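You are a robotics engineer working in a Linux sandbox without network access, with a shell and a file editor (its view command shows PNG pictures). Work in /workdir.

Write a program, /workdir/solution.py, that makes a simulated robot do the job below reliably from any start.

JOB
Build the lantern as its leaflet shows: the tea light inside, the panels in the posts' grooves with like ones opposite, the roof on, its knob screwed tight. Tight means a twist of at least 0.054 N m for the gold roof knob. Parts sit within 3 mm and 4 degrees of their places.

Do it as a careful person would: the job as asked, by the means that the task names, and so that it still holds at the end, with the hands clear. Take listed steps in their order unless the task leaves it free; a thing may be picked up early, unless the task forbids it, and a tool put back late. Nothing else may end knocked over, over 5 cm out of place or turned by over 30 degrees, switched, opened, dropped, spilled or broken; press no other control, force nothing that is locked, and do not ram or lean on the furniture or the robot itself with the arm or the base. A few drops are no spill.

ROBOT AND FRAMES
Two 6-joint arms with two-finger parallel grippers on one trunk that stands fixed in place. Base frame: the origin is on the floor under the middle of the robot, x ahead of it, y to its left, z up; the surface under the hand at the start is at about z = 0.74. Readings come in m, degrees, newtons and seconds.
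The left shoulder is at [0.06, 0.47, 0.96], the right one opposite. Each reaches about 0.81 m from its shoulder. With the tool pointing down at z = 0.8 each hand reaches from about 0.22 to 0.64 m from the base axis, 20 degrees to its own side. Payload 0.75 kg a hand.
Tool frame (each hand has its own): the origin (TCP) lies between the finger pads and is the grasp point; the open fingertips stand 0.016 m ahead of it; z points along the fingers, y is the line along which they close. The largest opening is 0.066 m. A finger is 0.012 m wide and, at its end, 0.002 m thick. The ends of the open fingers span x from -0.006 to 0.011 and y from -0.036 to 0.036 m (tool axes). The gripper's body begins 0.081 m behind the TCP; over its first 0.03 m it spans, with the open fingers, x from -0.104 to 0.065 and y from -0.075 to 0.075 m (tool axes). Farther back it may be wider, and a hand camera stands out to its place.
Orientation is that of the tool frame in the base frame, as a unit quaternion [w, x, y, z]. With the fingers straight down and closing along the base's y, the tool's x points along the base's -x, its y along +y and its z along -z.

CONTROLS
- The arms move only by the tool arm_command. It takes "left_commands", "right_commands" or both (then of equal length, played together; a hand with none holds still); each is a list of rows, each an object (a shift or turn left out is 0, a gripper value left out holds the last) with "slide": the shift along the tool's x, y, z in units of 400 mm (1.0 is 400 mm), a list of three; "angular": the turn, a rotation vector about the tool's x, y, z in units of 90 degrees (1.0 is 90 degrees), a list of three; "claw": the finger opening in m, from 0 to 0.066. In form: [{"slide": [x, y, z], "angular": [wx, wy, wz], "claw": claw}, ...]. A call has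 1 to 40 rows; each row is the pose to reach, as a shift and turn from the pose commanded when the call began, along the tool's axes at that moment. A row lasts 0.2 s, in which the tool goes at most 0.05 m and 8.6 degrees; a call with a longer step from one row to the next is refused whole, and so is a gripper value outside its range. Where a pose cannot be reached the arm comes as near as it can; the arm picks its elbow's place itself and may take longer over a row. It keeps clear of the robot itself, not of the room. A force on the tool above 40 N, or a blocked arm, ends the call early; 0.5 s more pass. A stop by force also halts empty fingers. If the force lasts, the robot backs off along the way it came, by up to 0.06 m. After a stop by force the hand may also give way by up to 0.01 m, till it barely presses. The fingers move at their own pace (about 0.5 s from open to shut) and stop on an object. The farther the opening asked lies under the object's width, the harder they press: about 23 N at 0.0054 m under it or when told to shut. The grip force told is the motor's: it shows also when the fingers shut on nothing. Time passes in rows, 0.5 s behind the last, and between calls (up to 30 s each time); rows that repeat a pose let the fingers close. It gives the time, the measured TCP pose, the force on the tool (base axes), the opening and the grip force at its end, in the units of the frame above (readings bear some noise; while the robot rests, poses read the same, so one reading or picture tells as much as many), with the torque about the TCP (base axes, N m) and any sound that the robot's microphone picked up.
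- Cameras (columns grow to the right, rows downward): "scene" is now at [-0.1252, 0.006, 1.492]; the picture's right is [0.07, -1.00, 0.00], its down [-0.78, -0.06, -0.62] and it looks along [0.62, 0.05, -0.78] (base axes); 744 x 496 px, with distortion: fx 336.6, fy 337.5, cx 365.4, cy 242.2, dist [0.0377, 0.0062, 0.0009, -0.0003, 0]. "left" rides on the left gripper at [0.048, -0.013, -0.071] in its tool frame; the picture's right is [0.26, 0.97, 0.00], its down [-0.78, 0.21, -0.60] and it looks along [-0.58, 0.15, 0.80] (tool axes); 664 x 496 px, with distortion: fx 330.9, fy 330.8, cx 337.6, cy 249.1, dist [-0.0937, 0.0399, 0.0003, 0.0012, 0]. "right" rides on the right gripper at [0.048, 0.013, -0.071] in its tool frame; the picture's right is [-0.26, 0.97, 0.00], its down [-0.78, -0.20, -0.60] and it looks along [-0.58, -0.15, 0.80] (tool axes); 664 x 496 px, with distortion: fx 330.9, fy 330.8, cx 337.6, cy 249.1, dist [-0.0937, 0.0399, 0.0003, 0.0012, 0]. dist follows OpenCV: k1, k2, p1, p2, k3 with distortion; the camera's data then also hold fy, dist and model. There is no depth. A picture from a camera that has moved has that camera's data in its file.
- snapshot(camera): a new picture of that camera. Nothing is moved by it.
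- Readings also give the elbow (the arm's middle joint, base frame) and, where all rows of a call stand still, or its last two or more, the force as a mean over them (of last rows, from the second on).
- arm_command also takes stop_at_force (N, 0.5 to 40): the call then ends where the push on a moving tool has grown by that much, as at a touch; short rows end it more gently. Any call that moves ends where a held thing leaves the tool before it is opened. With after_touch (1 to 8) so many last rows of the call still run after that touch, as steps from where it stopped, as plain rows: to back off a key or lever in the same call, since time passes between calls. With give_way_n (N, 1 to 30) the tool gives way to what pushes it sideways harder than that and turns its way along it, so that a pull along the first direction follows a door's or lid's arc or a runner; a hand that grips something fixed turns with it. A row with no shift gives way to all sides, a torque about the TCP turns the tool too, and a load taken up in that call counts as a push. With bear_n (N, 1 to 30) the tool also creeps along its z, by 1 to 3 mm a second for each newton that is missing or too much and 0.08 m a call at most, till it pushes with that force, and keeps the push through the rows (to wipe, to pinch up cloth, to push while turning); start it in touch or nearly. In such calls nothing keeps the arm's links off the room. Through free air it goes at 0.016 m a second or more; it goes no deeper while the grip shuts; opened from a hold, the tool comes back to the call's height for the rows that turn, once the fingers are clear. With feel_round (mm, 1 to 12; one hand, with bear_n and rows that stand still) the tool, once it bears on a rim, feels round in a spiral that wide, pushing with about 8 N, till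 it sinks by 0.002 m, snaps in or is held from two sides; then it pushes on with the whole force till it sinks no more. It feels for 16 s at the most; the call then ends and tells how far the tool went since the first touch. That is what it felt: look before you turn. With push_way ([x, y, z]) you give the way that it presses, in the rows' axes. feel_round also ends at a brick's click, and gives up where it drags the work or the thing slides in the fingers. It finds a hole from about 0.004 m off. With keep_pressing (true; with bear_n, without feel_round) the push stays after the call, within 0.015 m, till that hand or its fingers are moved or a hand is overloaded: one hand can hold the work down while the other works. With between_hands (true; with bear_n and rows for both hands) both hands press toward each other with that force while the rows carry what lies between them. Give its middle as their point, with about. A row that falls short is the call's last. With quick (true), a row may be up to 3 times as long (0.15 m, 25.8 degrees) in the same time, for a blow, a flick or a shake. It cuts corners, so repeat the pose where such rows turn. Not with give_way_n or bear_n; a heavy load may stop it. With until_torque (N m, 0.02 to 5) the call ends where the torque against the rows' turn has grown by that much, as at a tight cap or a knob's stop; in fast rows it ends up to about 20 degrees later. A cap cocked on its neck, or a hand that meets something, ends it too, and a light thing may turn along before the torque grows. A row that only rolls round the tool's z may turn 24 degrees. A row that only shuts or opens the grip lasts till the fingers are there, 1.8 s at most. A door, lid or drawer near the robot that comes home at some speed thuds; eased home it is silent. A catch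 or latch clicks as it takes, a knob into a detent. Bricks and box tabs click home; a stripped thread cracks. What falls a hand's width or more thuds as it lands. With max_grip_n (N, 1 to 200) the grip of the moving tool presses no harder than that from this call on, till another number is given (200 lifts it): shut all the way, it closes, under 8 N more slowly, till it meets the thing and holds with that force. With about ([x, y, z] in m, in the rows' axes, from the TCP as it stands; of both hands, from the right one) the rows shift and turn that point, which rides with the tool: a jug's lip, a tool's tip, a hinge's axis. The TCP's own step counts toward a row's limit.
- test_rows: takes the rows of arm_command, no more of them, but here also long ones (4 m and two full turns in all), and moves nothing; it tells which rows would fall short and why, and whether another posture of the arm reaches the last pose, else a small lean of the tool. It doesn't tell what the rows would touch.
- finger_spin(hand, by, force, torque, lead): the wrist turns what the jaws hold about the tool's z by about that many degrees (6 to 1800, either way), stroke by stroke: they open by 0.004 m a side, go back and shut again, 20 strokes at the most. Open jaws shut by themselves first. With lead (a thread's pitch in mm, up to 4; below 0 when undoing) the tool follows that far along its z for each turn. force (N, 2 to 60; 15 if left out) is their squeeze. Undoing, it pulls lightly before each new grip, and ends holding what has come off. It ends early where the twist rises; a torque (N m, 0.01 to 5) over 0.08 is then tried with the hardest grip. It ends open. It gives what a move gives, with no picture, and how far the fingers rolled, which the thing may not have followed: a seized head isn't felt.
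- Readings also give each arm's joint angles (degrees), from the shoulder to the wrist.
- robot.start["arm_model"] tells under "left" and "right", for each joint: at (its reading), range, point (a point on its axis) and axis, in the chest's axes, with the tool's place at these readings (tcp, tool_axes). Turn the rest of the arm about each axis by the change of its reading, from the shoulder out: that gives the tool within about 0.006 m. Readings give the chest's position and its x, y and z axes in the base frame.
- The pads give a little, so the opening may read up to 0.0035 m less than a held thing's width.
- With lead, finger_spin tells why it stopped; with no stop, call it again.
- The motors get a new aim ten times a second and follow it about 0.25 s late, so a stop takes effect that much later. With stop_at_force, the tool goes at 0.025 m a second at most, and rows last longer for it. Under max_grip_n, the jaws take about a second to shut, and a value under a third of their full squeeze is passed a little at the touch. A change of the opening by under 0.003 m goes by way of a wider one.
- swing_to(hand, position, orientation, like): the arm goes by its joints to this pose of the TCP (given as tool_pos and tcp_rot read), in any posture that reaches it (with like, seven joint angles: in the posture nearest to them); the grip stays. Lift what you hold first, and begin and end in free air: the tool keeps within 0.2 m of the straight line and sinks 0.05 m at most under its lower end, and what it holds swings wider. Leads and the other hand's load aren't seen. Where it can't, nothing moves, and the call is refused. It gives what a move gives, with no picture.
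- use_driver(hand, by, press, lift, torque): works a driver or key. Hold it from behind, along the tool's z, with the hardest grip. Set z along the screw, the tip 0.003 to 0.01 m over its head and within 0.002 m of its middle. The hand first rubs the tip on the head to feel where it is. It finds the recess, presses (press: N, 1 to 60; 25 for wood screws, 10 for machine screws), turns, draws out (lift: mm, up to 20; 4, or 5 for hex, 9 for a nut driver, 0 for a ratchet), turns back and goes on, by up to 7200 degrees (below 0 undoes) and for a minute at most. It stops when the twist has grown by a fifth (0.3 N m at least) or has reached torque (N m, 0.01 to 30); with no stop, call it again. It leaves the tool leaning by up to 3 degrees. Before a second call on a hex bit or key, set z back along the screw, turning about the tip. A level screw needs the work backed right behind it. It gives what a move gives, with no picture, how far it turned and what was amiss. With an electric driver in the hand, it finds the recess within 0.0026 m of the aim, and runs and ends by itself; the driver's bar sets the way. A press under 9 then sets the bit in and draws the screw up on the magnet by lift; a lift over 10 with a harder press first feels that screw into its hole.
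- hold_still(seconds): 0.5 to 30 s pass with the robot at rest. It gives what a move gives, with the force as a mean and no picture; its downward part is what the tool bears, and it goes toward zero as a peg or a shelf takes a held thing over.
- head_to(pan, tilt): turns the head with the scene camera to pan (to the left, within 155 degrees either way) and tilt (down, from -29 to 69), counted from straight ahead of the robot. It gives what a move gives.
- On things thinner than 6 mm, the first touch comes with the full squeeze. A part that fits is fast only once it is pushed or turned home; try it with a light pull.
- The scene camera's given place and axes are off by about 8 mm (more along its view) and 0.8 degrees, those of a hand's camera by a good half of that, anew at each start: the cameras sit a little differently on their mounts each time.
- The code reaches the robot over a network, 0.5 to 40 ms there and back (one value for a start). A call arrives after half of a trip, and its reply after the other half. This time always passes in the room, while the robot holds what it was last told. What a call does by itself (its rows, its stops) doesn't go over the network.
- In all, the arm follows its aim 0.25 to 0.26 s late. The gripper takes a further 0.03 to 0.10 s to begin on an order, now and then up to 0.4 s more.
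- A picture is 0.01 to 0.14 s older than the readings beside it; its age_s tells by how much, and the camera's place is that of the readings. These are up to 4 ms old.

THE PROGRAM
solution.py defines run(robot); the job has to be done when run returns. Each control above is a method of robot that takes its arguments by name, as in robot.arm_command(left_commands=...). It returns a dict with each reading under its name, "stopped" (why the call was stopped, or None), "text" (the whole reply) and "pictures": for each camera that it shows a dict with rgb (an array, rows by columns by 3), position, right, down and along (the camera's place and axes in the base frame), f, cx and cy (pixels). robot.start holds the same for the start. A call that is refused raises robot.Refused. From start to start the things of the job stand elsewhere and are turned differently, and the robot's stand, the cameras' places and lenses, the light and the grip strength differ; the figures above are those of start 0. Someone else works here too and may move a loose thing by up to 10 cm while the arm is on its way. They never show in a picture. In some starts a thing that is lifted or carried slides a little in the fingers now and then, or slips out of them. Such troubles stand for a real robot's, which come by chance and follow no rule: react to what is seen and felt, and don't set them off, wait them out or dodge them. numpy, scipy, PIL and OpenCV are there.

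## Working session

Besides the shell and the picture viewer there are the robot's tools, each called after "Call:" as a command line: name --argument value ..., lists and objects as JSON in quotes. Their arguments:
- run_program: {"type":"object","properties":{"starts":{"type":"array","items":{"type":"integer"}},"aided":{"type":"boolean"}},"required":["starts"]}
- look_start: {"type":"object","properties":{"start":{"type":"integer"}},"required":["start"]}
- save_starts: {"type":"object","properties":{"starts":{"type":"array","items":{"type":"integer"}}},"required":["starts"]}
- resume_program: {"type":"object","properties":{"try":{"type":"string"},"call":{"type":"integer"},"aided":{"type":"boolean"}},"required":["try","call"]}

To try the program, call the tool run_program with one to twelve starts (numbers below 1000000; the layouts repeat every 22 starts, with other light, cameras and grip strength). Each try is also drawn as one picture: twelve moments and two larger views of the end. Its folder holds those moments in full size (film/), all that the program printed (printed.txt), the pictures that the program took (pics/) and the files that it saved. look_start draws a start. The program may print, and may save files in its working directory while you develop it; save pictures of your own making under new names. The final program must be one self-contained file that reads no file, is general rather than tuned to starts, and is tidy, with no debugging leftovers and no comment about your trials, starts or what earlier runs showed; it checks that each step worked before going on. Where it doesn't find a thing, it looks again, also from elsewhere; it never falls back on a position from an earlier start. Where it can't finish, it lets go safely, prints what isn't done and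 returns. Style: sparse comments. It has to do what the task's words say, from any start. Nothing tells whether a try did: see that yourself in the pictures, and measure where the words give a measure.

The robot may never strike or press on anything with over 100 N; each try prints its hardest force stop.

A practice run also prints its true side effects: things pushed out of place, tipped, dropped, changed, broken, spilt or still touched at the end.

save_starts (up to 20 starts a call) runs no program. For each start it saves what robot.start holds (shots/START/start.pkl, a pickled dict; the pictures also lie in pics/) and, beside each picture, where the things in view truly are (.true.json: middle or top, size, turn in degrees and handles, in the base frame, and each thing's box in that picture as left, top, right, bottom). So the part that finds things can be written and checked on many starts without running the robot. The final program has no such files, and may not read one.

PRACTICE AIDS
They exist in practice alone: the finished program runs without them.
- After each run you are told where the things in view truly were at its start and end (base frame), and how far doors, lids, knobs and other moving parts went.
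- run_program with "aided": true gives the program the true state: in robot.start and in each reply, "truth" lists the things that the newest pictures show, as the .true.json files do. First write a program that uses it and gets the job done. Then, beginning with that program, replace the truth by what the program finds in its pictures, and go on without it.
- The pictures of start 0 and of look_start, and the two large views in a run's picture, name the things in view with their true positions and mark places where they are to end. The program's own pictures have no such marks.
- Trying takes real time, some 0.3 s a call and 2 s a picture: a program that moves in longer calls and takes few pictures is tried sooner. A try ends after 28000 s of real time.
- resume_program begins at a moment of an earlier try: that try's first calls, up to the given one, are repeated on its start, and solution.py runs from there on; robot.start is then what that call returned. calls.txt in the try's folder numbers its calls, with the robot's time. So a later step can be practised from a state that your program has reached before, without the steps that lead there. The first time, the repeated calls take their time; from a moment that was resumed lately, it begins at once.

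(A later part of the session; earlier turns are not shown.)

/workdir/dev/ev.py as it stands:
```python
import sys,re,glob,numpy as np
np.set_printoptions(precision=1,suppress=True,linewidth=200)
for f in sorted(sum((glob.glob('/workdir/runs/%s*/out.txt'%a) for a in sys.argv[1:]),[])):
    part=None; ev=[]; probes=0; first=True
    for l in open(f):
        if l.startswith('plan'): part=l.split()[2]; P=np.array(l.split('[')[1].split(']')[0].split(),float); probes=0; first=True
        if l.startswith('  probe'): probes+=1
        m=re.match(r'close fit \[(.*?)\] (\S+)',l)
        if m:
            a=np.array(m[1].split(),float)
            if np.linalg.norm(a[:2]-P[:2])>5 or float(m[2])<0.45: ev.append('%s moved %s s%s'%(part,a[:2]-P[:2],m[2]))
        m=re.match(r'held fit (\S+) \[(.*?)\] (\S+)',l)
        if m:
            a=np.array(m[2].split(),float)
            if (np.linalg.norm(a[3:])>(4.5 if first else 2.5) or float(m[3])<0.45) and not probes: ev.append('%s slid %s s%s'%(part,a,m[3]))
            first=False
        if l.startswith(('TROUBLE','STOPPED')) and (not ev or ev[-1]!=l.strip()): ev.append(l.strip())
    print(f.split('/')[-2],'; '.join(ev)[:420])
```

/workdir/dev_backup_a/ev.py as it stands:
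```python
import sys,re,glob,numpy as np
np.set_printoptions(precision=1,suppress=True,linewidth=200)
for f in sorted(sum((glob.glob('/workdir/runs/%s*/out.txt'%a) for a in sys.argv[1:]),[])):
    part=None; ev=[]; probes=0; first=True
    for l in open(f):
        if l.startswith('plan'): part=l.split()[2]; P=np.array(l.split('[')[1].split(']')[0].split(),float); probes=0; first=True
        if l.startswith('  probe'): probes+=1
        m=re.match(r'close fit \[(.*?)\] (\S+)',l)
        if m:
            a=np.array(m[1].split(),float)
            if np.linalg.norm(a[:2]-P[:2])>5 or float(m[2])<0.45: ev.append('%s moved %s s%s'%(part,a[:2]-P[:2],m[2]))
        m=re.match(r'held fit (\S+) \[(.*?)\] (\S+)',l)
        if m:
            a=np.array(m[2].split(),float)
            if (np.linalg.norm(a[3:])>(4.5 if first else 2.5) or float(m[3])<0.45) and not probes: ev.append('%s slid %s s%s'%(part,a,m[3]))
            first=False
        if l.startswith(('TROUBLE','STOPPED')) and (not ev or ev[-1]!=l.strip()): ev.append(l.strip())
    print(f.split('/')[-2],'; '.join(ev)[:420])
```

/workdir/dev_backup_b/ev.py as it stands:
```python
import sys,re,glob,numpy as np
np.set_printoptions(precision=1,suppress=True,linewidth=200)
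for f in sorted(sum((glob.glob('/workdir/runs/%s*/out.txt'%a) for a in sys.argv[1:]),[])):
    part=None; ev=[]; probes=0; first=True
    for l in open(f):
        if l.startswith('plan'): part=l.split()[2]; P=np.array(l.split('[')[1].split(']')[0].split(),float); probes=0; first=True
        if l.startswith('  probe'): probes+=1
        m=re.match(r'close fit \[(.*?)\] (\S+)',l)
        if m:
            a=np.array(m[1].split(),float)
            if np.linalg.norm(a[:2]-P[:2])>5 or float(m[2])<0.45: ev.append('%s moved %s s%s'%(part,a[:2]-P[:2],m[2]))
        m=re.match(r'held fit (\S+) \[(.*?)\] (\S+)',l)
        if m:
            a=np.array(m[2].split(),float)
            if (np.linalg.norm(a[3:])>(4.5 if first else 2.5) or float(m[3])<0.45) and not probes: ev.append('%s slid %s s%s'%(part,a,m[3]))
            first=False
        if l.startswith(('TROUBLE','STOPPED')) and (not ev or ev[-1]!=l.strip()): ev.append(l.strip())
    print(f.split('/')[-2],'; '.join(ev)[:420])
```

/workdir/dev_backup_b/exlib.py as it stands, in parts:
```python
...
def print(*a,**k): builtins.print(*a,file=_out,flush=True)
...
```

Call:
run_program --starts '[132,133,134,135,136,137,138,139,140,141,142,143]' --aided true

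```text
start 132: the program ran to its end; ended at 665 s after 457 calls; force stops 0; side effects: none; picture: runs/043_start132/film.png
truly, at the start (base frame, m): battery tea light middle [0.46, -0.081, 0.771], turned 3.0 degrees; grooved corner post middle [0.41, -0.125, 0.809], turned 0.0 degrees; grooved corner post middle [0.41, -0.175, 0.809], turned 0.0 degrees; grooved corner post middle [0.41, -0.225, 0.809], turned 90.0 degrees; grooved corner post middle [0.41, -0.275, 0.809], turned -90.0 degrees; white snowflake panel middle [0.599, 0.17, 0.8], turned -90.0 degrees; red star panel middle [0.559, -0.25, 0.8], turned -90.0 degrees; white snowflake panel middle [0.599, -0.13, 0.8], turned -90.0 degrees; red star panel middle [0.559, 0.29, 0.8], turned -90.0 degrees; lantern roof middle [0.403, 0.241, 0.781], turned -149.0 degrees; gold roof knob middle [0.356, 0.063, 0.767], turned -175.0 degrees; blue project board middle [0.5, 0.02, 0.754], turned -90.0 degrees; lantern base middle [0.54, 0.02, 0.761], turned -90.0 degrees
truly, at the end (base frame, m): grooved corner post middle [0.488, -0.035, 0.813], turned 179.0 degrees; grooved corner post middle [0.489, 0.049, 0.813], turned 90.0 degrees; grooved corner post middle [0.573, 0.048, 0.813], turned 0.0 degrees; white snowflake panel middle [0.489, 0.007, 0.818], turned -91.0 degrees; red star panel middle [0.532, 0.049, 0.818], turned 179.0 degrees; lantern roof middle [0.53, 0.006, 0.892], turned -180.0 degrees; gold roof knob middle [0.53, 0.006, 0.93], turned 13.0 degrees; red mailer right front ear middle [0.375, 0.595, 0.741], turned to -0.0 degrees (shut 90.0, open 0.0); red mailer right wall top middle [0.46, 0.554, 0.741], turned to 0.0 degrees (shut 90.0, open 0.0); red mailer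 front wall middle [0.374, 0.71, 0.741], turned to 0.0 degrees (shut 90.0, open 0.0); red mailer right outer wall middle [0.46, 0.587, 0.741], turned to -0.0 degrees (shut 90.0, open 0.0); red mailer right inner wall middle [0.46, 0.522, 0.741], turned to 0.0 degrees (shut 90.0, open 0.0); red mailer middle [0.46, 0.71, 0.741], turned -90.0 degrees; red mailer right back ear middle [0.545, 0.595, 0.741], turned to 0.0 degrees (shut 90.0, open 0.0); red mailer left front ear middle [0.375, 0.825, 0.741], turned to -0.0 degrees (shut 90.0, open 0.0); address label middle [0.626, 0.46, 0.815], turned -90.0 degrees
truly, parts that move: red mailer right front ear turns from 90 (shut) to 0 (open) degrees: -0 at the start, -0 to -0 on the way, -0 at the end; red mailer right wall top turns from 90 (shut) to 0 (open) degrees: 0 at the start, 0 to 0 on the way, 0 at the end; red mailer right outer wall turns from 90 (shut) to 0 (open) degrees: -0 at the start, -0 to -0 on the way, -0 at the end; red mailer right inner wall turns from 90 (shut) to 0 (open) degrees: 0 at the start, 0 to 0 on the way, 0 at the end; red mailer front wall turns from 90 (shut) to 0 (open) degrees: 0 at the start, 0 to 0 on the way, 0 at the end; red mailer right back ear turns from 90 (shut) to 0 (open) degrees: 0 at the start, 0 to 0 on the way, 0 at the end; red mailer left front ear turns from 90 (shut) to 0 (open) degrees: -0 at the start, -0 to -0 on the way, -0 at the end
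The lantern is built.

start 133: the program ran to its end; ended at 780 s after 556 calls; force stops 0; side effects: none; picture: runs/043_start133/film.png
truly, at the start (base frame, m): battery tea light middle [0.426, 0.222, 0.771], turned 3.0 degrees; grooved corner post middle [0.31, -0.125, 0.809], turned 0.0 degrees; grooved corner post middle [0.31, -0.175, 0.809], turned 0.0 degrees; grooved corner post middle [0.31, -0.225, 0.809], turned 90.0 degrees; grooved corner post middle [0.31, -0.275, 0.809], turned -90.0 degrees; white snowflake panel middle [0.499, 0.17, 0.8], turned -90.0 degrees; red star panel middle [0.459, -0.25, 0.8], turned -90.0 degrees; white snowflake panel middle [0.499, -0.13, 0.8], turned -90.0 degrees; red star panel middle [0.459, 0.29, 0.8], turned -90.0 degrees; lantern roof middle [0.334, 0.23, 0.781], turned -87.0 degrees; gold roof knob middle [0.558, 0.13, 0.767], turned -53.0 degrees; blue project board middle [0.4, 0.02, 0.754], turned -90.0 degrees; lantern base middle [0.44, 0.02, 0.761], turned -90.0 degrees; lantern leaflet middle [0.723, -0.087, 0.873], turned -95.0 degrees
truly, at the end (base frame, m): grooved corner post middle [0.387, -0.036, 0.813], turned 180.0 degrees; grooved corner post middle [0.387, 0.048, 0.813], turned 90.0 degrees; grooved corner post middle [0.471, 0.048, 0.813], turned 0.0 degrees; white snowflake panel middle [0.386, 0.005, 0.818], turned -90.0 degrees; red star panel middle [0.429, 0.048, 0.818], turned 180.0 degrees; lantern roof middle [0.429, 0.006, 0.892], turned -179.0 degrees; gold roof knob middle [0.429, 0.006, 0.93], turned 19.0 degrees; red mailer right front ear middle [0.275, 0.595, 0.741], turned to -0.0 degrees (shut 90.0, open 0.0); red mailer right wall top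 middle [0.36, 0.554, 0.741], turned to 0.0 degrees (shut 90.0, open 0.0); red mailer right outer wall middle [0.36, 0.587, 0.741], turned to -0.0 degrees (shut 90.0, open 0.0); red mailer right inner wall middle [0.36, 0.522, 0.741], turned to 0.0 degrees (shut 90.0, open 0.0); red mailer front wall middle [0.274, 0.71, 0.741], turned to 0.0 degrees (shut 90.0, open 0.0); red mailer right back ear middle [0.445, 0.595, 0.741], turned to 0.0 degrees (shut 90.0, open 0.0); red mailer middle [0.36, 0.71, 0.741], turned -90.0 degrees; address label middle [0.526, 0.46, 0.815], turned -90.0 degrees; red mailer back wall middle [0.446, 0.71, 0.741], turned to -0.0 degrees (shut 90.0, open 0.0)
truly, parts that move: red mailer right front ear turns from 90 (shut) to 0 (open) degrees: -0 at the start, -0 to -0 on the way, -0 at the end; red mailer right wall top turns from 90 (shut) to 0 (open) degrees: 0 at the start, 0 to 0 on the way, 0 at the end; red mailer right outer wall turns from 90 (shut) to 0 (open) degrees: -0 at the start, -0 to -0 on the way, -0 at the end; red mailer right inner wall turns from 90 (shut) to 0 (open) degrees: 0 at the start, 0 to 0 on the way, 0 at the end; red mailer front wall turns from 90 (shut) to 0 (open) degrees: 0 at the start, 0 to 0 on the way, 0 at the end; red mailer right back ear turns from 90 (shut) to 0 (open) degrees: 0 at the start, 0 to 0 on the way, 0 at the end; red mailer back wall turns from 90 (shut) to 0 (open) degrees: -0 at the start, -0 to -0 on the way, -0 at the end
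The lantern is built.

start 134: the program ran to its end; ended at 679 s after 489 calls; force stops 0; side effects: none; picture: runs/043_start134/film.png
truly, at the start (base frame, m): battery tea light middle [0.607, 0.207, 0.771], turned 91.0 degrees; grooved corner post middle [0.36, -0.175, 0.809], turned 0.0 degrees; grooved corner post middle [0.36, -0.225, 0.809], turned 0.0 degrees; grooved corner post middle [0.36, -0.275, 0.809], turned 90.0 degrees; grooved corner post middle [0.36, -0.325, 0.809], turned -90.0 degrees; white snowflake panel middle [0.549, 0.12, 0.8], turned -90.0 degrees; red star panel middle [0.509, -0.3, 0.8], turned -90.0 degrees; white snowflake panel middle [0.549, -0.18, 0.8], turned -90.0 degrees; red star panel middle [0.509, 0.24, 0.8], turned -90.0 degrees; lantern roof middle [0.378, 0.288, 0.781], turned -132.0 degrees; gold roof knob middle [0.372, 0.123, 0.767], turned -35.0 degrees; blue project board middle [0.45, -0.03, 0.754], turned -90.0 degrees; lantern base middle [0.49, -0.03, 0.761], turned -90.0 degrees; address label middle [0.575, 0.41, 0.815], turned -90.0 degrees; red mailer right inner wall middle [0.41, 0.472, 0.741], turned to 0.0 degrees (shut 90.0, open 0.0)
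truly, at the end (base frame, m): grooved corner post middle [0.44, -0.087, 0.813], turned 179.0 degrees; grooved corner post middle [0.441, -0.003, 0.813], turned 89.0 degrees; grooved corner post middle [0.525, -0.003, 0.813], turned 0.0 degrees; white snowflake panel middle [0.44, -0.045, 0.818], turned -91.0 degrees; red star panel middle [0.483, -0.003, 0.818], turned 179.0 degrees; lantern roof middle [0.482, -0.045, 0.892], turned -180.0 degrees; gold roof knob middle [0.482, -0.045, 0.93], turned -154.0 degrees; red mailer right front ear middle [0.325, 0.545, 0.741], turned to -0.0 degrees (shut 90.0, open 0.0); red mailer front wall middle [0.324, 0.66, 0.741], turned to 0.0 degrees (shut 90.0, open 0.0); red mailer right outer wall middle [0.41, 0.537, 0.741], turned to -0.0 degrees (shut 90.0, open 0.0); red mailer right wall top middle [0.41, 0.504, 0.741], turned to 0.0 degrees (shut 90.0, open 0.0); red mailer right inner wall middle [0.41, 0.472, 0.741], turned to 0.0 degrees (shut 90.0, open 0.0); red mailer middle [0.41, 0.66, 0.741], turned -90.0 degrees; red mailer right back ear middle [0.494, 0.545, 0.741], turned to 0.0 degrees (shut 90.0, open 0.0); red mailer left front ear middle [0.325, 0.775, 0.741], turned to -0.0 degrees (shut 90.0, open 0.0); red mailer back wall middle [0.496, 0.66, 0.741], turned to -0.0 degrees (shut 90.0, open 0.0)
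truly, parts that move: red mailer right inner wall turns from 90 (shut) to 0 (open) degrees: 0 at the start, 0 to 0 on the way, 0 at the end; red mailer right front ear turns from 90 (shut) to 0 (open) degrees: -0 at the start, -0 to -0 on the way, -0 at the end; red mailer front wall turns from 90 (shut) to 0 (open) degrees: 0 at the start, 0 to 0 on the way, 0 at the end; red mailer right outer wall turns from 90 (shut) to 0 (open) degrees: -0 at the start, -0 to -0 on the way, -0 at the end; red mailer right wall top turns from 90 (shut) to 0 (open) degrees: 0 at the start, 0 to 0 on the way, 0 at the end; red mailer right back ear turns from 90 (shut) to 0 (open) degrees: 0 at the start, 0 to 0 on the way, 0 at the end; red mailer left front ear turns from 90 (shut) to 0 (open) degrees: -0 at the start, -0 to -0 on the way, -0 at the end; red mailer back wall turns from 90 (shut) to 0 (open) degrees: -0 at the start, -0 to -0 on the way, -0 at the end
The lantern is built.

start 135: the program ran to its end; ended at 699 s after 482 calls; force stops 0; side effects: none; picture: runs/043_start135/film.png
truly, at the start (base frame, m): battery tea light middle [0.31, 0.047, 0.771], turned -52.0 degrees; grooved corner post middle [0.36, -0.175, 0.809], turned 0.0 degrees; grooved corner post middle [0.36, -0.225, 0.809], turned 0.0 degrees; grooved corner post middle [0.36, -0.275, 0.809], turned 90.0 degrees; grooved corner post middle [0.36, -0.325, 0.809], turned -90.0 degrees; white snowflake panel middle [0.549, 0.12, 0.8], turned -90.0 degrees; red star panel middle [0.509, -0.3, 0.8], turned -90.0 degrees; white snowflake panel middle [0.549, -0.18, 0.8], turned -90.0 degrees; red star panel middle [0.509, 0.24, 0.8], turned -90.0 degrees; lantern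 roof middle [0.404, 0.248, 0.781], turned 79.0 degrees; gold roof knob middle [0.614, -0.083, 0.767], turned -60.0 degrees; blue project board middle [0.45, -0.03, 0.754], turned -90.0 degrees; lantern base middle [0.49, -0.03, 0.761], turned -90.0 degrees; address label middle [0.575, 0.41, 0.815], turned -90.0 degrees
truly, at the end (base frame, m): grooved corner post middle [0.438, -0.091, 0.813], turned -179.0 degrees; grooved corner post middle [0.437, -0.007, 0.813], turned 91.0 degrees; grooved corner post middle [0.522, -0.007, 0.813], turned 1.0 degrees; white snowflake panel middle [0.438, -0.049, 0.818], turned -89.0 degrees; red star panel middle [0.48, -0.006, 0.818], turned 180.0 degrees; lantern roof middle [0.48, -0.049, 0.892], turned 1.0 degrees; gold roof knob middle [0.48, -0.049, 0.93], turned 47.0 degrees; red mailer right front ear middle [0.325, 0.545, 0.741], turned to -0.0 degrees (shut 90.0, open 0.0); red mailer front wall middle [0.324, 0.66, 0.741], turned to 0.0 degrees (shut 90.0, open 0.0); red mailer right outer wall middle [0.41, 0.537, 0.741], turned to -0.0 degrees (shut 90.0, open 0.0); red mailer right wall top middle [0.41, 0.504, 0.741], turned to 0.0 degrees (shut 90.0, open 0.0); red mailer right inner wall middle [0.41, 0.472, 0.741], turned to 0.0 degrees (shut 90.0, open 0.0); red mailer middle [0.41, 0.66, 0.741], turned -90.0 degrees; red mailer right back ear middle [0.494, 0.545, 0.741], turned to 0.0 degrees (shut 90.0, open 0.0); red mailer left front ear middle [0.325, 0.775, 0.741], turned to -0.0 degrees (shut 90.0, open 0.0); red mailer back wall middle [0.496, 0.66, 0.741], turned to -0.0 degrees (shut 90.0, open 0.0)
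truly, parts that move: red mailer right front ear turns from 90 (shut) to 0 (open) degrees: -0 at the start, -0 to -0 on the way, -0 at the end; red mailer front wall turns from 90 (shut) to 0 (open) degrees: 0 at the start, 0 to 0 on the way, 0 at the end; red mailer right outer wall turns from 90 (shut) to 0 (open) degrees: -0 at the start, -0 to -0 on the way, -0 at the end; red mailer right wall top turns from 90 (shut) to 0 (open) degrees: 0 at the start, 0 to 0 on the way, 0 at the end; red mailer right inner wall turns from 90 (shut) to 0 (open) degrees: 0 at the start, 0 to 0 on the way, 0 at the end; red mailer right back ear turns from 90 (shut) to 0 (open) degrees: 0 at the start, 0 to 0 on the way, 0 at the end; red mailer left front ear turns from 90 (shut) to 0 (open) degrees: -0 at the start, -0 to -0 on the way, -0 at the end; red mailer back wall turns from 90 (shut) to 0 (open) degrees: -0 at the start, -0 to -0 on the way, -0 at the end
The lantern is built.

start 136: the program ran to its end; ended at 729 s after 528 calls; force stops 0; side effects: none; picture: runs/043_start136/film.png
truly, at the start (base frame, m): battery tea light middle [0.37, -0.118, 0.765], turned 124.0 degrees; grooved corner post middle [0.46, -0.125, 0.809], turned 0.0 degrees; grooved corner post middle [0.46, -0.175, 0.809], turned 0.0 degrees; grooved corner post middle [0.46, -0.225, 0.809], turned 90.0 degrees; grooved corner post middle [0.46, -0.275, 0.809], turned -90.0 degrees; white snowflake panel middle [0.649, 0.17, 0.8], turned -90.0 degrees; red star panel middle [0.609, -0.25, 0.8], turned -90.0 degrees; white snowflake panel middle [0.649, -0.13, 0.8], turned -90.0 degrees; red star panel middle [0.609, 0.29, 0.8], turned -90.0 degrees; lantern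 roof middle [0.514, 0.341, 0.781], turned 93.0 degrees; gold roof knob middle [0.649, -0.22, 0.767], turned -120.0 degrees; blue project board middle [0.55, 0.02, 0.754], turned -90.0 degrees; lantern base middle [0.59, 0.02, 0.761], turned -90.0 degrees
truly, at the end (base frame, m): grooved corner post middle [0.541, -0.025, 0.813], turned 180.0 degrees; grooved corner post middle [0.542, 0.059, 0.813], turned 90.0 degrees; grooved corner post middle [0.626, 0.058, 0.813], turned -1.0 degrees; white snowflake panel middle [0.541, 0.017, 0.818], turned -91.0 degrees; red star panel middle [0.584, 0.059, 0.818], turned 179.0 degrees; lantern roof middle [0.584, 0.016, 0.892], turned 0.0 degrees; gold roof knob middle [0.584, 0.016, 0.93], turned -9.0 degrees; red mailer right front ear middle [0.425, 0.595, 0.741], turned to -0.0 degrees (shut 90.0, open 0.0); red mailer front wall middle [0.424, 0.71, 0.741], turned to 0.0 degrees (shut 90.0, open 0.0); red mailer right wall top middle [0.51, 0.554, 0.741], turned to 0.0 degrees (shut 90.0, open 0.0); red mailer right outer wall middle [0.51, 0.587, 0.741], turned to -0.0 degrees (shut 90.0, open 0.0); red mailer right inner wall middle [0.51, 0.522, 0.741], turned to 0.0 degrees (shut 90.0, open 0.0); red mailer middle [0.51, 0.71, 0.741], turned -90.0 degrees; red mailer left front ear middle [0.425, 0.825, 0.741], turned to -0.0 degrees (shut 90.0, open 0.0); red mailer right back ear middle [0.595, 0.595, 0.741], turned to 0.0 degrees (shut 90.0, open 0.0); red mailer back wall middle [0.596, 0.71, 0.741], turned to -0.0 degrees (shut 90.0, open 0.0)
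truly, parts that move: red mailer right front ear turns from 90 (shut) to 0 (open) degrees: -0 at the start, -0 to -0 on the way, -0 at the end; red mailer front wall turns from 90 (shut) to 0 (open) degrees: 0 at the start, 0 to 0 on the way, 0 at the end; red mailer right wall top turns from 90 (shut) to 0 (open) degrees: 0 at the start, 0 to 0 on the way, 0 at the end; red mailer right outer wall turns from 90 (shut) to 0 (open) degrees: -0 at the start, -0 to -0 on the way, -0 at the end; red mailer right inner wall turns from 90 (shut) to 0 (open) degrees: 0 at the start, 0 to 0 on the way, 0 at the end; red mailer right back ear turns from 90 (shut) to 0 (open) degrees: 0 at the start, 0 to 0 on the way, 0 at the end; red mailer left front ear turns from 90 (shut) to 0 (open) degrees: -0 at the start, -0 to -0 on the way, -0 at the end; red mailer back wall turns from 90 (shut) to 0 (open) degrees: -0 at the start, -0 to -0 on the way, -0 at the end
The lantern is built.

start 137: the program ran to its end; ended at 716 s after 513 calls; force stops 0; side effects: none; picture: runs/043_start137/film.png
truly, at the start (base frame, m): battery tea light middle [0.445, 0.147, 0.771], turned 145.0 degrees; grooved corner post middle [0.36, -0.175, 0.809], turned 0.0 degrees; grooved corner post middle [0.36, -0.225, 0.809], turned 0.0 degrees; grooved corner post middle [0.36, -0.275, 0.809], turned 90.0 degrees; grooved corner post middle [0.36, -0.325, 0.809], turned -90.0 degrees; white snowflake panel middle [0.549, 0.12, 0.8], turned -90.0 degrees; red star panel middle [0.509, -0.3, 0.8], turned -90.0 degrees; white snowflake panel middle [0.549, -0.18, 0.8], turned -90.0 degrees; red star panel middle [0.509, 0.24, 0.8], turned -90.0 degrees; lantern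 roof middle [0.378, 0.293, 0.781], turned -40.0 degrees; gold roof knob middle [0.441, -0.144, 0.767], turned -36.0 degrees; blue project board middle [0.45, -0.03, 0.754], turned -90.0 degrees; lantern base middle [0.49, -0.03, 0.761], turned -90.0 degrees; lantern leaflet middle [0.741, -0.13, 0.873], turned -93.0 degrees; address label middle [0.576, 0.41, 0.815], turned -90.0 degrees
truly, at the end (base frame, m): grooved corner post middle [0.44, -0.082, 0.813], turned -180.0 degrees; grooved corner post middle [0.441, 0.002, 0.813], turned 90.0 degrees; grooved corner post middle [0.525, 0.001, 0.813], turned 1.0 degrees; white snowflake panel middle [0.44, -0.041, 0.818], turned -90.0 degrees; red star panel middle [0.483, 0.002, 0.818], turned 180.0 degrees; lantern roof middle [0.482, -0.041, 0.892], turned -90.0 degrees; gold roof knob middle [0.482, -0.041, 0.93], turned 160.0 degrees; red mailer right front ear middle [0.325, 0.545, 0.741], turned to -0.0 degrees (shut 90.0, open 0.0); red mailer front wall middle [0.324, 0.66, 0.741], turned to 0.0 degrees (shut 90.0, open 0.0); red mailer right outer wall middle [0.41, 0.537, 0.741], turned to -0.0 degrees (shut 90.0, open 0.0); red mailer right wall top middle [0.41, 0.504, 0.741], turned to 0.0 degrees (shut 90.0, open 0.0); red mailer right inner wall middle [0.41, 0.472, 0.741], turned to 0.0 degrees (shut 90.0, open 0.0); red mailer middle [0.41, 0.66, 0.741], turned -90.0 degrees; red mailer right back ear middle [0.495, 0.545, 0.741], turned to 0.0 degrees (shut 90.0, open 0.0); red mailer left front ear middle [0.325, 0.775, 0.741], turned to -0.0 degrees (shut 90.0, open 0.0); red mailer back wall middle [0.496, 0.66, 0.741], turned to -0.0 degrees (shut 90.0, open 0.0)
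truly, parts that move: red mailer right front ear turns from 90 (shut) to 0 (open) degrees: -0 at the start, -0 to -0 on the way, -0 at the end; red mailer front wall turns from 90 (shut) to 0 (open) degrees: 0 at the start, 0 to 0 on the way, 0 at the end; red mailer right outer wall turns from 90 (shut) to 0 (open) degrees: -0 at the start, -0 to -0 on the way, -0 at the end; red mailer right wall top turns from 90 (shut) to 0 (open) degrees: 0 at the start, 0 to 0 on the way, 0 at the end; red mailer right inner wall turns from 90 (shut) to 0 (open) degrees: 0 at the start, 0 to 0 on the way, 0 at the end; red mailer right back ear turns from 90 (shut) to 0 (open) degrees: 0 at the start, 0 to 0 on the way, 0 at the end; red mailer left front ear turns from 90 (shut) to 0 (open) degrees: -0 at the start, -0 to -0 on the way, -0 at the end; red mailer back wall turns from 90 (shut) to 0 (open) degrees: -0 at the start, -0 to -0 on the way, -0 at the end
The lantern is built.

start 138: the program ran to its end; ended at 671 s after 475 calls; force stops 0; side effects: none; picture: runs/043_start138/film.png
truly, at the start (base frame, m): battery tea light middle [0.319, 0.194, 0.765], turned 52.0 degrees; grooved corner post middle [0.41, -0.175, 0.809], turned 0.0 degrees; grooved corner post middle [0.41, -0.225, 0.809], turned 0.0 degrees; grooved corner post middle [0.41, -0.275, 0.809], turned 90.0 degrees; grooved corner post middle [0.41, -0.325, 0.809], turned -90.0 degrees; white snowflake panel middle [0.599, 0.12, 0.8], turned -90.0 degrees; red star panel middle [0.559, -0.3, 0.8], turned -90.0 degrees; white snowflake panel middle [0.599, -0.18, 0.8], turned -90.0 degrees; red star panel middle [0.559, 0.24, 0.8], turned -90.0 degrees; lantern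 roof middle [0.465, 0.229, 0.781], turned 114.0 degrees; gold roof knob middle [0.369, 0.125, 0.767], turned -68.0 degrees; red mailer front wall middle [0.374, 0.66, 0.741], turned to 0.0 degrees (shut 90.0, open 0.0); red mailer left front ear middle [0.375, 0.775, 0.741], turned to -0.0 degrees (shut 90.0, open 0.0); red mailer middle [0.46, 0.66, 0.741], turned -90.0 degrees; red mailer left outer wall middle [0.46, 0.783, 0.741], turned to -0.0 degrees (shut 90.0, open 0.0); red mailer right front ear middle [0.375, 0.545, 0.741], turned to -0.0 degrees (shut 90.0, open 0.0)
truly, at the end (base frame, m): grooved corner post middle [0.487, -0.087, 0.813], turned -180.0 degrees; grooved corner post middle [0.487, -0.003, 0.813], turned 91.0 degrees; grooved corner post middle [0.572, -0.003, 0.813], turned 1.0 degrees; white snowflake panel middle [0.487, -0.045, 0.818], turned -90.0 degrees; red star panel middle [0.53, -0.003, 0.818], turned 180.0 degrees; lantern roof middle [0.529, -0.045, 0.892], turned 91.0 degrees; gold roof knob middle [0.529, -0.045, 0.93], turned 33.0 degrees; red mailer right front ear middle [0.375, 0.545, 0.741], turned to -0.0 degrees (shut 90.0, open 0.0); red mailer front wall middle [0.374, 0.66, 0.741], turned to 0.0 degrees (shut 90.0, open 0.0); red mailer right outer wall middle [0.46, 0.537, 0.741], turned to -0.0 degrees (shut 90.0, open 0.0); red mailer right wall top middle [0.46, 0.504, 0.741], turned to 0.0 degrees (shut 90.0, open 0.0); red mailer right inner wall middle [0.46, 0.472, 0.741], turned to 0.0 degrees (shut 90.0, open 0.0); red mailer middle [0.46, 0.66, 0.741], turned -90.0 degrees; red mailer left front ear middle [0.375, 0.775, 0.741], turned to -0.0 degrees (shut 90.0, open 0.0); red mailer right back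 ear middle [0.545, 0.545, 0.741], turned to 0.0 degrees (shut 90.0, open 0.0); red mailer back wall middle [0.546, 0.66, 0.741], turned to -0.0 degrees (shut 90.0, open 0.0)
truly, parts that move: red mailer front wall turns from 90 (shut) to 0 (open) degrees: 0 at the start, 0 to 0 on the way, 0 at the end; red mailer left front ear turns from 90 (shut) to 0 (open) degrees: -0 at the start, -0 to -0 on the way, -0 at the end; red mailer left outer wall turns from 90 (shut) to 0 (open) degrees: -0 at the start, -0 to -0 on the way, -0 at the end; red mailer right front ear turns from 90 (shut) to 0 (open) degrees: -0 at the start, -0 to -0 on the way, -0 at the end; red mailer right outer wall turns from 90 (shut) to 0 (open) degrees: -0 at the start, -0 to -0 on the way, -0 at the end; red mailer right wall top turns from 90 (shut) to 0 (open) degrees: 0 at the start, 0 to 0 on the way, 0 at the end; red mailer right inner wall turns from 90 (shut) to 0 (open) degrees: 0 at the start, 0 to 0 on the way, 0 at the end; red mailer right back ear turns from 90 (shut) to 0 (open) degrees: 0 at the start, 0 to 0 on the way, 0 at the end
Trying again: the panel is not in its place
The lantern is built.

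start 139: the program ran to its end; ended at 788 s after 582 calls; force stops 0; side effects: none; picture: runs/043_start139/film.png
truly, at the start (base frame, m): battery tea light middle [0.463, 0.179, 0.771], turned 41.0 degrees; grooved corner post middle [0.36, -0.075, 0.809], turned 0.0 degrees; grooved corner post middle [0.36, -0.125, 0.809], turned 0.0 degrees; grooved corner post middle [0.36, -0.175, 0.809], turned 90.0 degrees; grooved corner post middle [0.36, -0.225, 0.809], turned -90.0 degrees; white snowflake panel middle [0.549, 0.22, 0.8], turned -90.0 degrees; red star panel middle [0.509, -0.2, 0.8], turned -90.0 degrees; white snowflake panel middle [0.549, -0.08, 0.8], turned -90.0 degrees; red star panel middle [0.509, 0.34, 0.8], turned -90.0 degrees; lantern roof middle [0.336, 0.37, 0.781], turned 54.0 degrees; gold roof knob middle [0.603, 0.165, 0.767], turned 135.0 degrees; blue project board middle [0.45, 0.07, 0.754], turned -90.0 degrees; lantern base middle [0.49, 0.07, 0.761], turned -90.0 degrees
truly, at the end (base frame, m): grooved corner post middle [0.438, 0.007, 0.813], turned 180.0 degrees; grooved corner post middle [0.439, 0.091, 0.813], turned 89.0 degrees; grooved corner post middle [0.523, 0.091, 0.813], turned -1.0 degrees; white snowflake panel middle [0.439, 0.049, 0.818], turned -91.0 degrees; red star panel middle [0.482, 0.091, 0.818], turned 179.0 degrees; lantern roof middle [0.481, 0.049, 0.892], turned 0.0 degrees; gold roof knob middle [0.481, 0.049, 0.93], turned -151.0 degrees; red mailer right front ear middle [0.325, 0.645, 0.741], turned to -0.0 degrees (shut 90.0, open 0.0); red mailer right inner wall middle [0.41, 0.572, 0.741], turned to 0.0 degrees (shut 90.0, open 0.0); red mailer right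 wall top middle [0.41, 0.604, 0.741], turned to 0.0 degrees (shut 90.0, open 0.0); red mailer right outer wall middle [0.41, 0.637, 0.741], turned to -0.0 degrees (shut 90.0, open 0.0); red mailer front wall middle [0.324, 0.76, 0.741], turned to 0.0 degrees (shut 90.0, open 0.0); address label middle [0.576, 0.51, 0.815], turned -90.0 degrees; red mailer right back ear middle [0.495, 0.645, 0.741], turned to 0.0 degrees (shut 90.0, open 0.0); red mailer middle [0.41, 0.76, 0.741], turned -90.0 degrees; red mailer back wall middle [0.496, 0.76, 0.741], turned to -0.0 degrees (shut 90.0, open 0.0)
truly, parts that move: red mailer right front ear turns from 90 (shut) to 0 (open) degrees: -0 at the start, -0 to -0 on the way, -0 at the end; red mailer right inner wall turns from 90 (shut) to 0 (open) degrees: 0 at the start, 0 to 0 on the way, 0 at the end; red mailer right wall top turns from 90 (shut) to 0 (open) degrees: 0 at the start, 0 to 0 on the way, 0 at the end; red mailer right outer wall turns from 90 (shut) to 0 (open) degrees: -0 at the start, -0 to -0 on the way, -0 at the end; red mailer front wall turns from 90 (shut) to 0 (open) degrees: 0 at the start, 0 to 0 on the way, 0 at the end; red mailer right back ear turns from 90 (shut) to 0 (open) degrees: 0 at the start, 0 to 0 on the way, 0 at the end; red mailer back wall turns from 90 (shut) to 0 (open) degrees: -0 at the start, -0 to -0 on the way, -0 at the end
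The lantern is built.

start 140: the program ran to its end; ended at 730 s after 537 calls; force stops 0; side effects: none; picture: runs/043_start140/film.png
truly, at the start (base frame, m): battery tea light middle [0.318, -0.082, 0.765], turned -173.0 degrees; grooved corner post middle [0.41, -0.125, 0.809], turned 0.0 degrees; grooved corner post middle [0.41, -0.175, 0.809], turned 0.0 degrees; grooved corner post middle [0.41, -0.225, 0.809], turned 90.0 degrees; grooved corner post middle [0.41, -0.275, 0.809], turned -90.0 degrees; white snowflake panel middle [0.599, 0.17, 0.8], turned -90.0 degrees; red star panel middle [0.559, -0.25, 0.8], turned -90.0 degrees; white snowflake panel middle [0.599, -0.13, 0.8], turned -90.0 degrees; red star panel middle [0.559, 0.29, 0.8], turned -90.0 degrees; lantern roof middle [0.391, 0.241, 0.781], turned 175.0 degrees; gold roof knob middle [0.506, 0.137, 0.767], turned 137.0 degrees; blue project board middle [0.5, 0.02, 0.754], turned -90.0 degrees; lantern base middle [0.54, 0.02, 0.761], turned -90.0 degrees
truly, at the end (base frame, m): grooved corner post middle [0.495, -0.036, 0.813], turned 179.0 degrees; grooved corner post middle [0.495, 0.048, 0.813], turned 88.0 degrees; grooved corner post middle [0.579, 0.047, 0.813], turned -1.0 degrees; white snowflake panel middle [0.495, 0.006, 0.818], turned -91.0 degrees; red star panel middle [0.538, 0.048, 0.818], turned 179.0 degrees; lantern roof middle [0.537, 0.005, 0.892], turned 179.0 degrees; gold roof knob middle [0.537, 0.005, 0.93], turned 119.0 degrees; red mailer right front ear middle [0.375, 0.595, 0.741], turned to -0.0 degrees (shut 90.0, open 0.0); red mailer right wall top middle [0.46, 0.554, 0.741], turned to 0.0 degrees (shut 90.0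, open 0.0); red mailer right inner wall middle [0.46, 0.522, 0.741], turned to 0.0 degrees (shut 90.0, open 0.0); red mailer right outer wall middle [0.46, 0.587, 0.741], turned to -0.0 degrees (shut 90.0, open 0.0); red mailer front wall middle [0.374, 0.71, 0.741], turned to 0.0 degrees (shut 90.0, open 0.0); red mailer middle [0.46, 0.71, 0.741], turned -90.0 degrees; red mailer right back ear middle [0.545, 0.595, 0.741], turned to 0.0 degrees (shut 90.0, open 0.0); address label middle [0.626, 0.46, 0.815], turned -90.0 degrees; red mailer back wall middle [0.546, 0.71, 0.741], turned to -0.0 degrees (shut 90.0, open 0.0)
truly, parts that move: red mailer right front ear turns from 90 (shut) to 0 (open) degrees: -0 at the start, -0 to -0 on the way, -0 at the end; red mailer front wall turns from 90 (shut) to 0 (open) degrees: 0 at the start, 0 to 0 on the way, 0 at the end; red mailer right wall top turns from 90 (shut) to 0 (open) degrees: 0 at the start, 0 to 0 on the way, 0 at the end; red mailer right outer wall turns from 90 (shut) to 0 (open) degrees: -0 at the start, -0 to -0 on the way, -0 at the end; red mailer right inner wall turns from 90 (shut) to 0 (open) degrees: 0 at the start, 0 to 0 on the way, 0 at the end; red mailer right back ear turns from 90 (shut) to 0 (open) degrees: 0 at the start, 0 to 0 on the way, 0 at the end; red mailer back wall turns from 90 (shut) to 0 (open) degrees: -0 at the start, -0 to -0 on the way, -0 at the end
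The lantern is built.

start 141: the program ran to its end; ended at 774 s after 569 calls; force stops 0; side effects: none; picture: runs/043_start141/film.png
truly, at the start (base frame, m): battery tea light middle [0.388, 0.087, 0.771], turned -37.0 degrees; grooved corner post middle [0.36, -0.075, 0.809], turned 0.0 degrees; grooved corner post middle [0.36, -0.125, 0.809], turned 0.0 degrees; grooved corner post middle [0.36, -0.175, 0.809], turned 90.0 degrees; grooved corner post middle [0.36, -0.225, 0.809], turned -90.0 degrees; white snowflake panel middle [0.549, 0.22, 0.8], turned -90.0 degrees; red star panel middle [0.509, -0.2, 0.8], turned -90.0 degrees; white snowflake panel middle [0.549, -0.08, 0.8], turned -90.0 degrees; red star panel middle [0.509, 0.34, 0.8], turned -90.0 degrees; lantern roof middle [0.33, 0.327, 0.781], turned -77.0 degrees; gold roof knob middle [0.436, -0.133, 0.767], turned -48.0 degrees; blue project board middle [0.45, 0.07, 0.754], turned -90.0 degrees; lantern base middle [0.49, 0.07, 0.761], turned -90.0 degrees
truly, at the end (base frame, m): grooved corner post middle [0.442, 0.015, 0.813], turned 179.0 degrees; grooved corner post middle [0.442, 0.099, 0.813], turned 90.0 degrees; grooved corner post middle [0.526, 0.099, 0.813], turned 0.0 degrees; white snowflake panel middle [0.442, 0.057, 0.818], turned -91.0 degrees; red star panel middle [0.484, 0.099, 0.818], turned 179.0 degrees; lantern roof middle [0.484, 0.056, 0.892], turned 180.0 degrees; gold roof knob middle [0.484, 0.056, 0.93], turned -108.0 degrees; red mailer right front ear middle [0.325, 0.645, 0.741], turned to -0.0 degrees (shut 90.0, open 0.0); red mailer right inner wall middle [0.41, 0.572, 0.741], turned to 0.0 degrees (shut 90.0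, open 0.0); red mailer right wall top middle [0.41, 0.604, 0.741], turned to 0.0 degrees (shut 90.0, open 0.0); red mailer right outer wall middle [0.41, 0.637, 0.741], turned to -0.0 degrees (shut 90.0, open 0.0); red mailer front wall middle [0.324, 0.76, 0.741], turned to 0.0 degrees (shut 90.0, open 0.0); address label middle [0.576, 0.51, 0.815], turned -90.0 degrees; red mailer right back ear middle [0.495, 0.645, 0.741], turned to 0.0 degrees (shut 90.0, open 0.0); red mailer middle [0.41, 0.76, 0.741], turned -90.0 degrees; red mailer back wall middle [0.496, 0.76, 0.741], turned to -0.0 degrees (shut 90.0, open 0.0)
truly, parts that move: red mailer right front ear turns from 90 (shut) to 0 (open) degrees: -0 at the start, -0 to -0 on the way, -0 at the end; red mailer right inner wall turns from 90 (shut) to 0 (open) degrees: 0 at the start, 0 to 0 on the way, 0 at the end; red mailer right wall top turns from 90 (shut) to 0 (open) degrees: 0 at the start, 0 to 0 on the way, 0 at the end; red mailer right outer wall turns from 90 (shut) to 0 (open) degrees: -0 at the start, -0 to -0 on the way, -0 at the end; red mailer front wall turns from 90 (shut) to 0 (open) degrees: 0 at the start, 0 to 0 on the way, 0 at the end; red mailer right back ear turns from 90 (shut) to 0 (open) degrees: 0 at the start, 0 to 0 on the way, 0 at the end; red mailer back wall turns from 90 (shut) to 0 (open) degrees: -0 at the start, -0 to -0 on the way, -0 at the end
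The lantern is built.

start 142: the program ran to its end; ended at 924 s after 714 calls; force stops 0; side effects: none; picture: runs/043_start142/film.png
truly, at the start (base frame, m): battery tea light middle [0.674, 0.309, 0.771], turned -52.0 degrees; grooved corner post middle [0.46, -0.175, 0.809], turned 0.0 degrees; grooved corner post middle [0.46, -0.225, 0.809], turned 0.0 degrees; grooved corner post middle [0.46, -0.275, 0.809], turned 90.0 degrees; grooved corner post middle [0.46, -0.325, 0.809], turned -90.0 degrees; white snowflake panel middle [0.649, 0.12, 0.8], turned -90.0 degrees; red star panel middle [0.609, -0.3, 0.8], turned -90.0 degrees; white snowflake panel middle [0.649, -0.18, 0.8], turned -90.0 degrees; red star panel middle [0.609, 0.24, 0.8], turned -90.0 degrees; lantern roof middle [0.529, 0.199, 0.781], turned -168.0 degrees; gold roof knob middle [0.364, -0.003, 0.755], turned -175.0 degrees; red mailer front wall middle [0.424, 0.66, 0.741], turned to 0.0 degrees (shut 90.0, open 0.0); red mailer left front ear middle [0.425, 0.775, 0.741], turned to -0.0 degrees (shut 90.0, open 0.0); red mailer right front ear middle [0.425, 0.545, 0.741], turned to -0.0 degrees (shut 90.0, open 0.0); red mailer middle [0.51, 0.66, 0.741], turned -90.0 degrees; red mailer left outer wall middle [0.51, 0.783, 0.741], turned to -0.0 degrees (shut 90.0, open 0.0)
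truly, at the end (base frame, m): grooved corner post middle [0.542, -0.091, 0.813], turned -180.0 degrees; grooved corner post middle [0.542, -0.007, 0.813], turned 90.0 degrees; grooved corner post middle [0.626, -0.007, 0.813], turned 1.0 degrees; white snowflake panel middle [0.542, -0.049, 0.818], turned -90.0 degrees; red star panel middle [0.585, -0.007, 0.818], turned 180.0 degrees; lantern roof middle [0.584, -0.049, 0.892], turned -179.0 degrees; gold roof knob middle [0.584, -0.049, 0.93], turned 159.0 degrees; red mailer right front ear middle [0.425, 0.545, 0.741], turned to -0.0 degrees (shut 90.0, open 0.0); red mailer front wall middle [0.424, 0.66, 0.741], turned to 0.0 degrees (shut 90.0, open 0.0); red mailer right outer wall middle [0.51, 0.537, 0.741], turned to -0.0 degrees (shut 90.0, open 0.0); red mailer right wall top middle [0.51, 0.504, 0.741], turned to 0.0 degrees (shut 90.0, open 0.0); red mailer right inner wall middle [0.51, 0.472, 0.741], turned to 0.0 degrees (shut 90.0, open 0.0); red mailer middle [0.51, 0.66, 0.741], turned -90.0 degrees; red mailer right back ear middle [0.595, 0.545, 0.741], turned to 0.0 degrees (shut 90.0, open 0.0); red mailer back wall middle [0.596, 0.66, 0.741], turned to -0.0 degrees (shut 90.0, open 0.0)
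truly, parts that move: red mailer front wall turns from 90 (shut) to 0 (open) degrees: 0 at the start, 0 to 0 on the way, 0 at the end; red mailer left front ear turns from 90 (shut) to 0 (open) degrees: -0 at the start, -0 to -0 on the way, -0 at the end; red mailer right front ear turns from 90 (shut) to 0 (open) degrees: -0 at the start, -0 to -0 on the way, -0 at the end; red mailer left outer wall turns from 90 (shut) to 0 (open) degrees: -0 at the start, -0 to -0 on the way, -0 at the end; red mailer right outer wall turns from 90 (shut) to 0 (open) degrees: -0 at the start, -0 to -0 on the way, -0 at the end; red mailer right wall top turns from 90 (shut) to 0 (open) degrees: 0 at the start, 0 to 0 on the way, 0 at the end; red mailer right inner wall turns from 90 (shut) to 0 (open) degrees: 0 at the start, 0 to 0 on the way, 0 at the end; red mailer right back ear turns from 90 (shut) to 0 (open) degrees: 0 at the start, 0 to 0 on the way, 0 at the end
The lantern is built.

start 143: the program ran to its end; ended at 677 s after 491 calls; force stops 0; side effects: none; picture: runs/043_start143/film.png
truly, at the start (base frame, m): battery tea light middle [0.407, 0.133, 0.771], turned -171.0 degrees; grooved corner post middle [0.31, -0.125, 0.809], turned 0.0 degrees; grooved corner post middle [0.31, -0.175, 0.809], turned 0.0 degrees; grooved corner post middle [0.31, -0.225, 0.809], turned 90.0 degrees; grooved corner post middle [0.31, -0.275, 0.809], turned -90.0 degrees; white snowflake panel middle [0.499, 0.17, 0.8], turned -90.0 degrees; red star panel middle [0.459, -0.25, 0.8], turned -90.0 degrees; white snowflake panel middle [0.499, -0.13, 0.8], turned -90.0 degrees; red star panel middle [0.459, 0.29, 0.8], turned -90.0 degrees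; lantern roof middle [0.354, 0.272, 0.781], turned 34.0 degrees; gold roof knob middle [0.423, -0.179, 0.767], turned 21.0 degrees; blue project board middle [0.4, 0.02, 0.754], turned -90.0 degrees; lantern base middle [0.44, 0.02, 0.761], turned -90.0 degrees
truly, at the end (base frame, m): grooved corner post middle [0.389, -0.04, 0.813], turned 179.0 degrees; grooved corner post middle [0.389, 0.044, 0.813], turned 90.0 degrees; grooved corner post middle [0.473, 0.044, 0.813], turned -1.0 degrees; white snowflake panel middle [0.389, 0.002, 0.818], turned -91.0 degrees; red star panel middle [0.432, 0.044, 0.818], turned 180.0 degrees; lantern roof middle [0.431, 0.002, 0.892], turned 0.0 degrees; gold roof knob middle [0.431, 0.002, 0.93], turned 114.0 degrees; red mailer right front ear middle [0.275, 0.595, 0.741], turned to -0.0 degrees (shut 90.0, open 0.0); red mailer right wall top middle [0.36, 0.554, 0.741], turned to 0.0 degrees (shut 90.0, open 0.0); red mailer right outer wall middle [0.36, 0.587, 0.741], turned to -0.0 degrees (shut 90.0, open 0.0); red mailer right inner wall middle [0.36, 0.522, 0.741], turned to 0.0 degrees (shut 90.0, open 0.0); red mailer front wall middle [0.274, 0.71, 0.741], turned to 0.0 degrees (shut 90.0, open 0.0); red mailer right back ear middle [0.445, 0.595, 0.741], turned to 0.0 degrees (shut 90.0, open 0.0); red mailer middle [0.36, 0.71, 0.741], turned -90.0 degrees; address label middle [0.526, 0.46, 0.815], turned -90.0 degrees; red mailer back wall middle [0.446, 0.71, 0.741], turned to -0.0 degrees (shut 90.0, open 0.0)
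truly, parts that move: red mailer right front ear turns from 90 (shut) to 0 (open) degrees: -0 at the start, -0 to -0 on the way, -0 at the end; red mailer right wall top turns from 90 (shut) to 0 (open) degrees: 0 at the start, 0 to 0 on the way, 0 at the end; red mailer right outer wall turns from 90 (shut) to 0 (open) degrees: -0 at the start, -0 to -0 on the way, -0 at the end; red mailer right inner wall turns from 90 (shut) to 0 (open) degrees: 0 at the start, 0 to 0 on the way, 0 at the end; red mailer front wall turns from 90 (shut) to 0 (open) degrees: 0 at the start, 0 to 0 on the way, 0 at the end; red mailer right back ear turns from 90 (shut) to 0 (open) degrees: 0 at the start, 0 to 0 on the way, 0 at the end; red mailer back wall turns from 90 (shut) to 0 (open) degrees: -0 at the start, -0 to -0 on the way, -0 at the end
The lantern is built.
```

```bash
cd /workdir/dev; cp final_v1.txt /workdir/solution.py; python3 ev.py 043 | cut -c1-260; cd ../runs; for r in 041* 043*; do echo "$r probes $(grep -c '^  probe' $r/out.txt) hears: $(grep HEAR $r/out.txt | grep -v -i 'torque' | cut -c1-90 | tr '\n' ';' | cut -c1-150) maxF $(grep -E '^  (probe|carry|press|on stud)' $r/out.txt | python3 -c "
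import sys,re
m=0
for l in sys.stdin:
    v=re.findall(r'\[([^\]]*)\]',l)[-1].split()
    m=max(m,sum(float(x)**2 for x in v)**.5)
print(round(m))")"; done
```

```text
043_start132 roof moved [6.7 4. ] s0.947; knob moved [-2.4  4.6] s0.954
043_start133 TROUBLE out of reach knob
043_start134 panel slid [ 0.4  4.   0.   5.6 -0.   2. ] s0.777; roof moved [ 5.4 -0. ] s0.96
043_start135 tea moved [1.5 8.6] s0.935
043_start136 
043_start137 panel slid [-0.2 -0.2 -0.1 -2.   0.5  3.3] s0.893; roof moved [7.2 1.3] s0.962; TROUBLE out of reach knob
043_start138 TROUBLE the panel is not in its place
043_start139 roof moved [5.9 4.4] s0.943
043_start140 panel slid [ 0.5  1.3  0.   1.1 -0.5  4.3] s0.963; TROUBLE out of reach knob
043_start141 roof moved [ 5.2 -0. ] s0.943
043_start142 TROUBLE out of reach tea light; knob slid [-0.  -0.2  0.5 -0.7 -1.7  1.8] s0.667; tea slid [-0.7 -0.2  0.1  1.5  0.   3.7] s0.896; tea slid [ 0.2 -0.6  0.1  0.6 -0.   5.1] s0.854
043_start143 post slid [ 0.7 -0.9 -0.6 -1.  -1.2  2.9] s0.863
041_start112 probes 10 hears:  maxF 15
041_start123 probes 10 hears:  maxF 8
041_start125 probes 10 hears:  maxF 16
041_start126 probes 10 hears:  maxF 13
041_start127 probes 10 hears:  maxF 16
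041_start128 probes 10 hears:  maxF 10
041_start129 probes 10 hears:   HEAR 482.9 stopped in row 1 (right hand): the held thing left the tool; the commanded po; maxF 15
041_start130 probes 10 hears:  maxF 11
041_start131 probes 10 hears:  maxF 15
043_start132 probes 11 hears:  maxF 13
043_start133 probes 10 hears:  maxF 10
043_start134 probes 10 hears:  maxF 17
043_start135 probes 10 hears:  maxF 11
043_start136 probes 10 hears:  maxF 12
043_start137 probes 10 hears:  maxF 13
043_start138 probes 10 hears:  maxF 13
043_start139 probes 10 hears:  maxF 14
043_start140 probes 10 hears:  maxF 17
043_start141 probes 10 hears:  maxF 14
043_start142 probes 11 hears:  maxF 13
043_start143 probes 10 hears:  maxF 10
```

```bash
cd /workdir/runs; grep -l "left the tool\|not seen in the fingers" 0[234]*/out.txt | while read f; do echo "== $f"; grep -n -B3 -A0 -m1 "left the tool\|not seen in the fingers" $f | cut -c1-130; grep -m1 -A14 "left the tool\|not seen in the fingers" $f | grep -E "found|TRUE" | cut -c1-150; done; ls -d 0[34]* | wc -l
```

```text
== 030_start0/out.txt
688-  hover 0 [1.18 0.76 0.53] [-7. -5. -1.]
689-  hover 0 [-0.91 -0.62  0.42] [-7. -4. -2.]
690-  hover 0 [ 0.56  0.49 -0.57] [-5. -3. -0.]
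691:  HEAR 722.6 stopped in row 12 (right hand): the held thing left the tool; the commanded pose is now the measured one ['stoppe
    TRUE post(-41 42 z5 y89 t1) post(44 -43 z5 y-90 t2) post(44 40 z5 y0 t2) panel(44 -2 z18 y-91 t2) panel(1 -43 z18 y-1 t0) panel(-41 -0 z18 y-91 t0
    TRUE light(-1 -1 z12 y-149 t0) post(-43 -42 z5 y-180 t0) post(-42 42 z5 y89 t1) post(43 -43 z5 y-90 t2) post(43 40 z5 y0 t2) panel(43 -2 z18 y-91 
== 030_start14/out.txt
870-  hover 1 [ 0.03  0.89 -0.17] [-7. -5. -1.]
871-  hover 1 [-0.93 -0.14 -0.11] [-6. -5. -1.]
872-  hover 1 [0.3  0.25 0.49] [-7. -5. -2.]
873:  HEAR 806.5 stopped in row 12 (right hand): the held thing left the tool; the commanded pose is now the measured one ['stoppe
    TRUE post(43 -42 z5 y-90 t1) post(43 41 z5 y0 t1) panel(43 -1 z18 y-90 t1) roof(14 -2 z110 y-89 t4) knob(17 -2 z164 y69 t4) 
found knob None None
== 030_start4/out.txt
548-refit [0. 0. 0. 0. 0. 0.] 0.0 0.0
549-slip 0.374 [0.   0.   0.06 0.23 0.04 0.  ]
550-  carry 80.0 [ 0.11  0.17 -0.04 -0.12 -0.02  2.1 ] [5. 2. 2.] 1.2
551:  HEAR 520.1 stopped in row 4 (right hand): the held thing left the tool; the commanded pose is now the measured one ['stopped
    TRUE panel(0 -42 z18 y0 t0) 
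found panel None None
== 032_start6/out.txt
582-  pic 81
583-    TRUE post(42 -48 z4 y-90 t7) post(42 47 z5 y-90 t6) panel(42 -3 z21 y-90 t1) 
584-held fit 3.5 [ 0.68 -1.31 -0.09 -1.89 -0.93  0.09] 0.25 1.997
585:TROUBLE the panel is not seen in the fingers
    TRUE light(-3 0 z122 y-15 t7) post(-48 -42 z111 y180 t8) post(-48 42 z111 y90 t8) post(39 -48 z123 y-90 t7) post(36 48 z122 y-91 t10) panel(40 -2 
    TRUE light(-0 2 z15 y-12 t5) post(-43 -37 z12 y180 t5) post(-43 47 z5 y90 t5) post(41 -38 z12 y-90 t5) post(42 46 z6 y-90 t5) panel(37 21 z122 y-8
== 041_start129/out.txt
442-look right miss True
443-  pic 67
444-held fit 7 [ 0.27 -0.05  0.39  8.9   0.01 28.1 ] 0.927 206.5
445:TROUBLE the roof is not seen in the fingers
77
```

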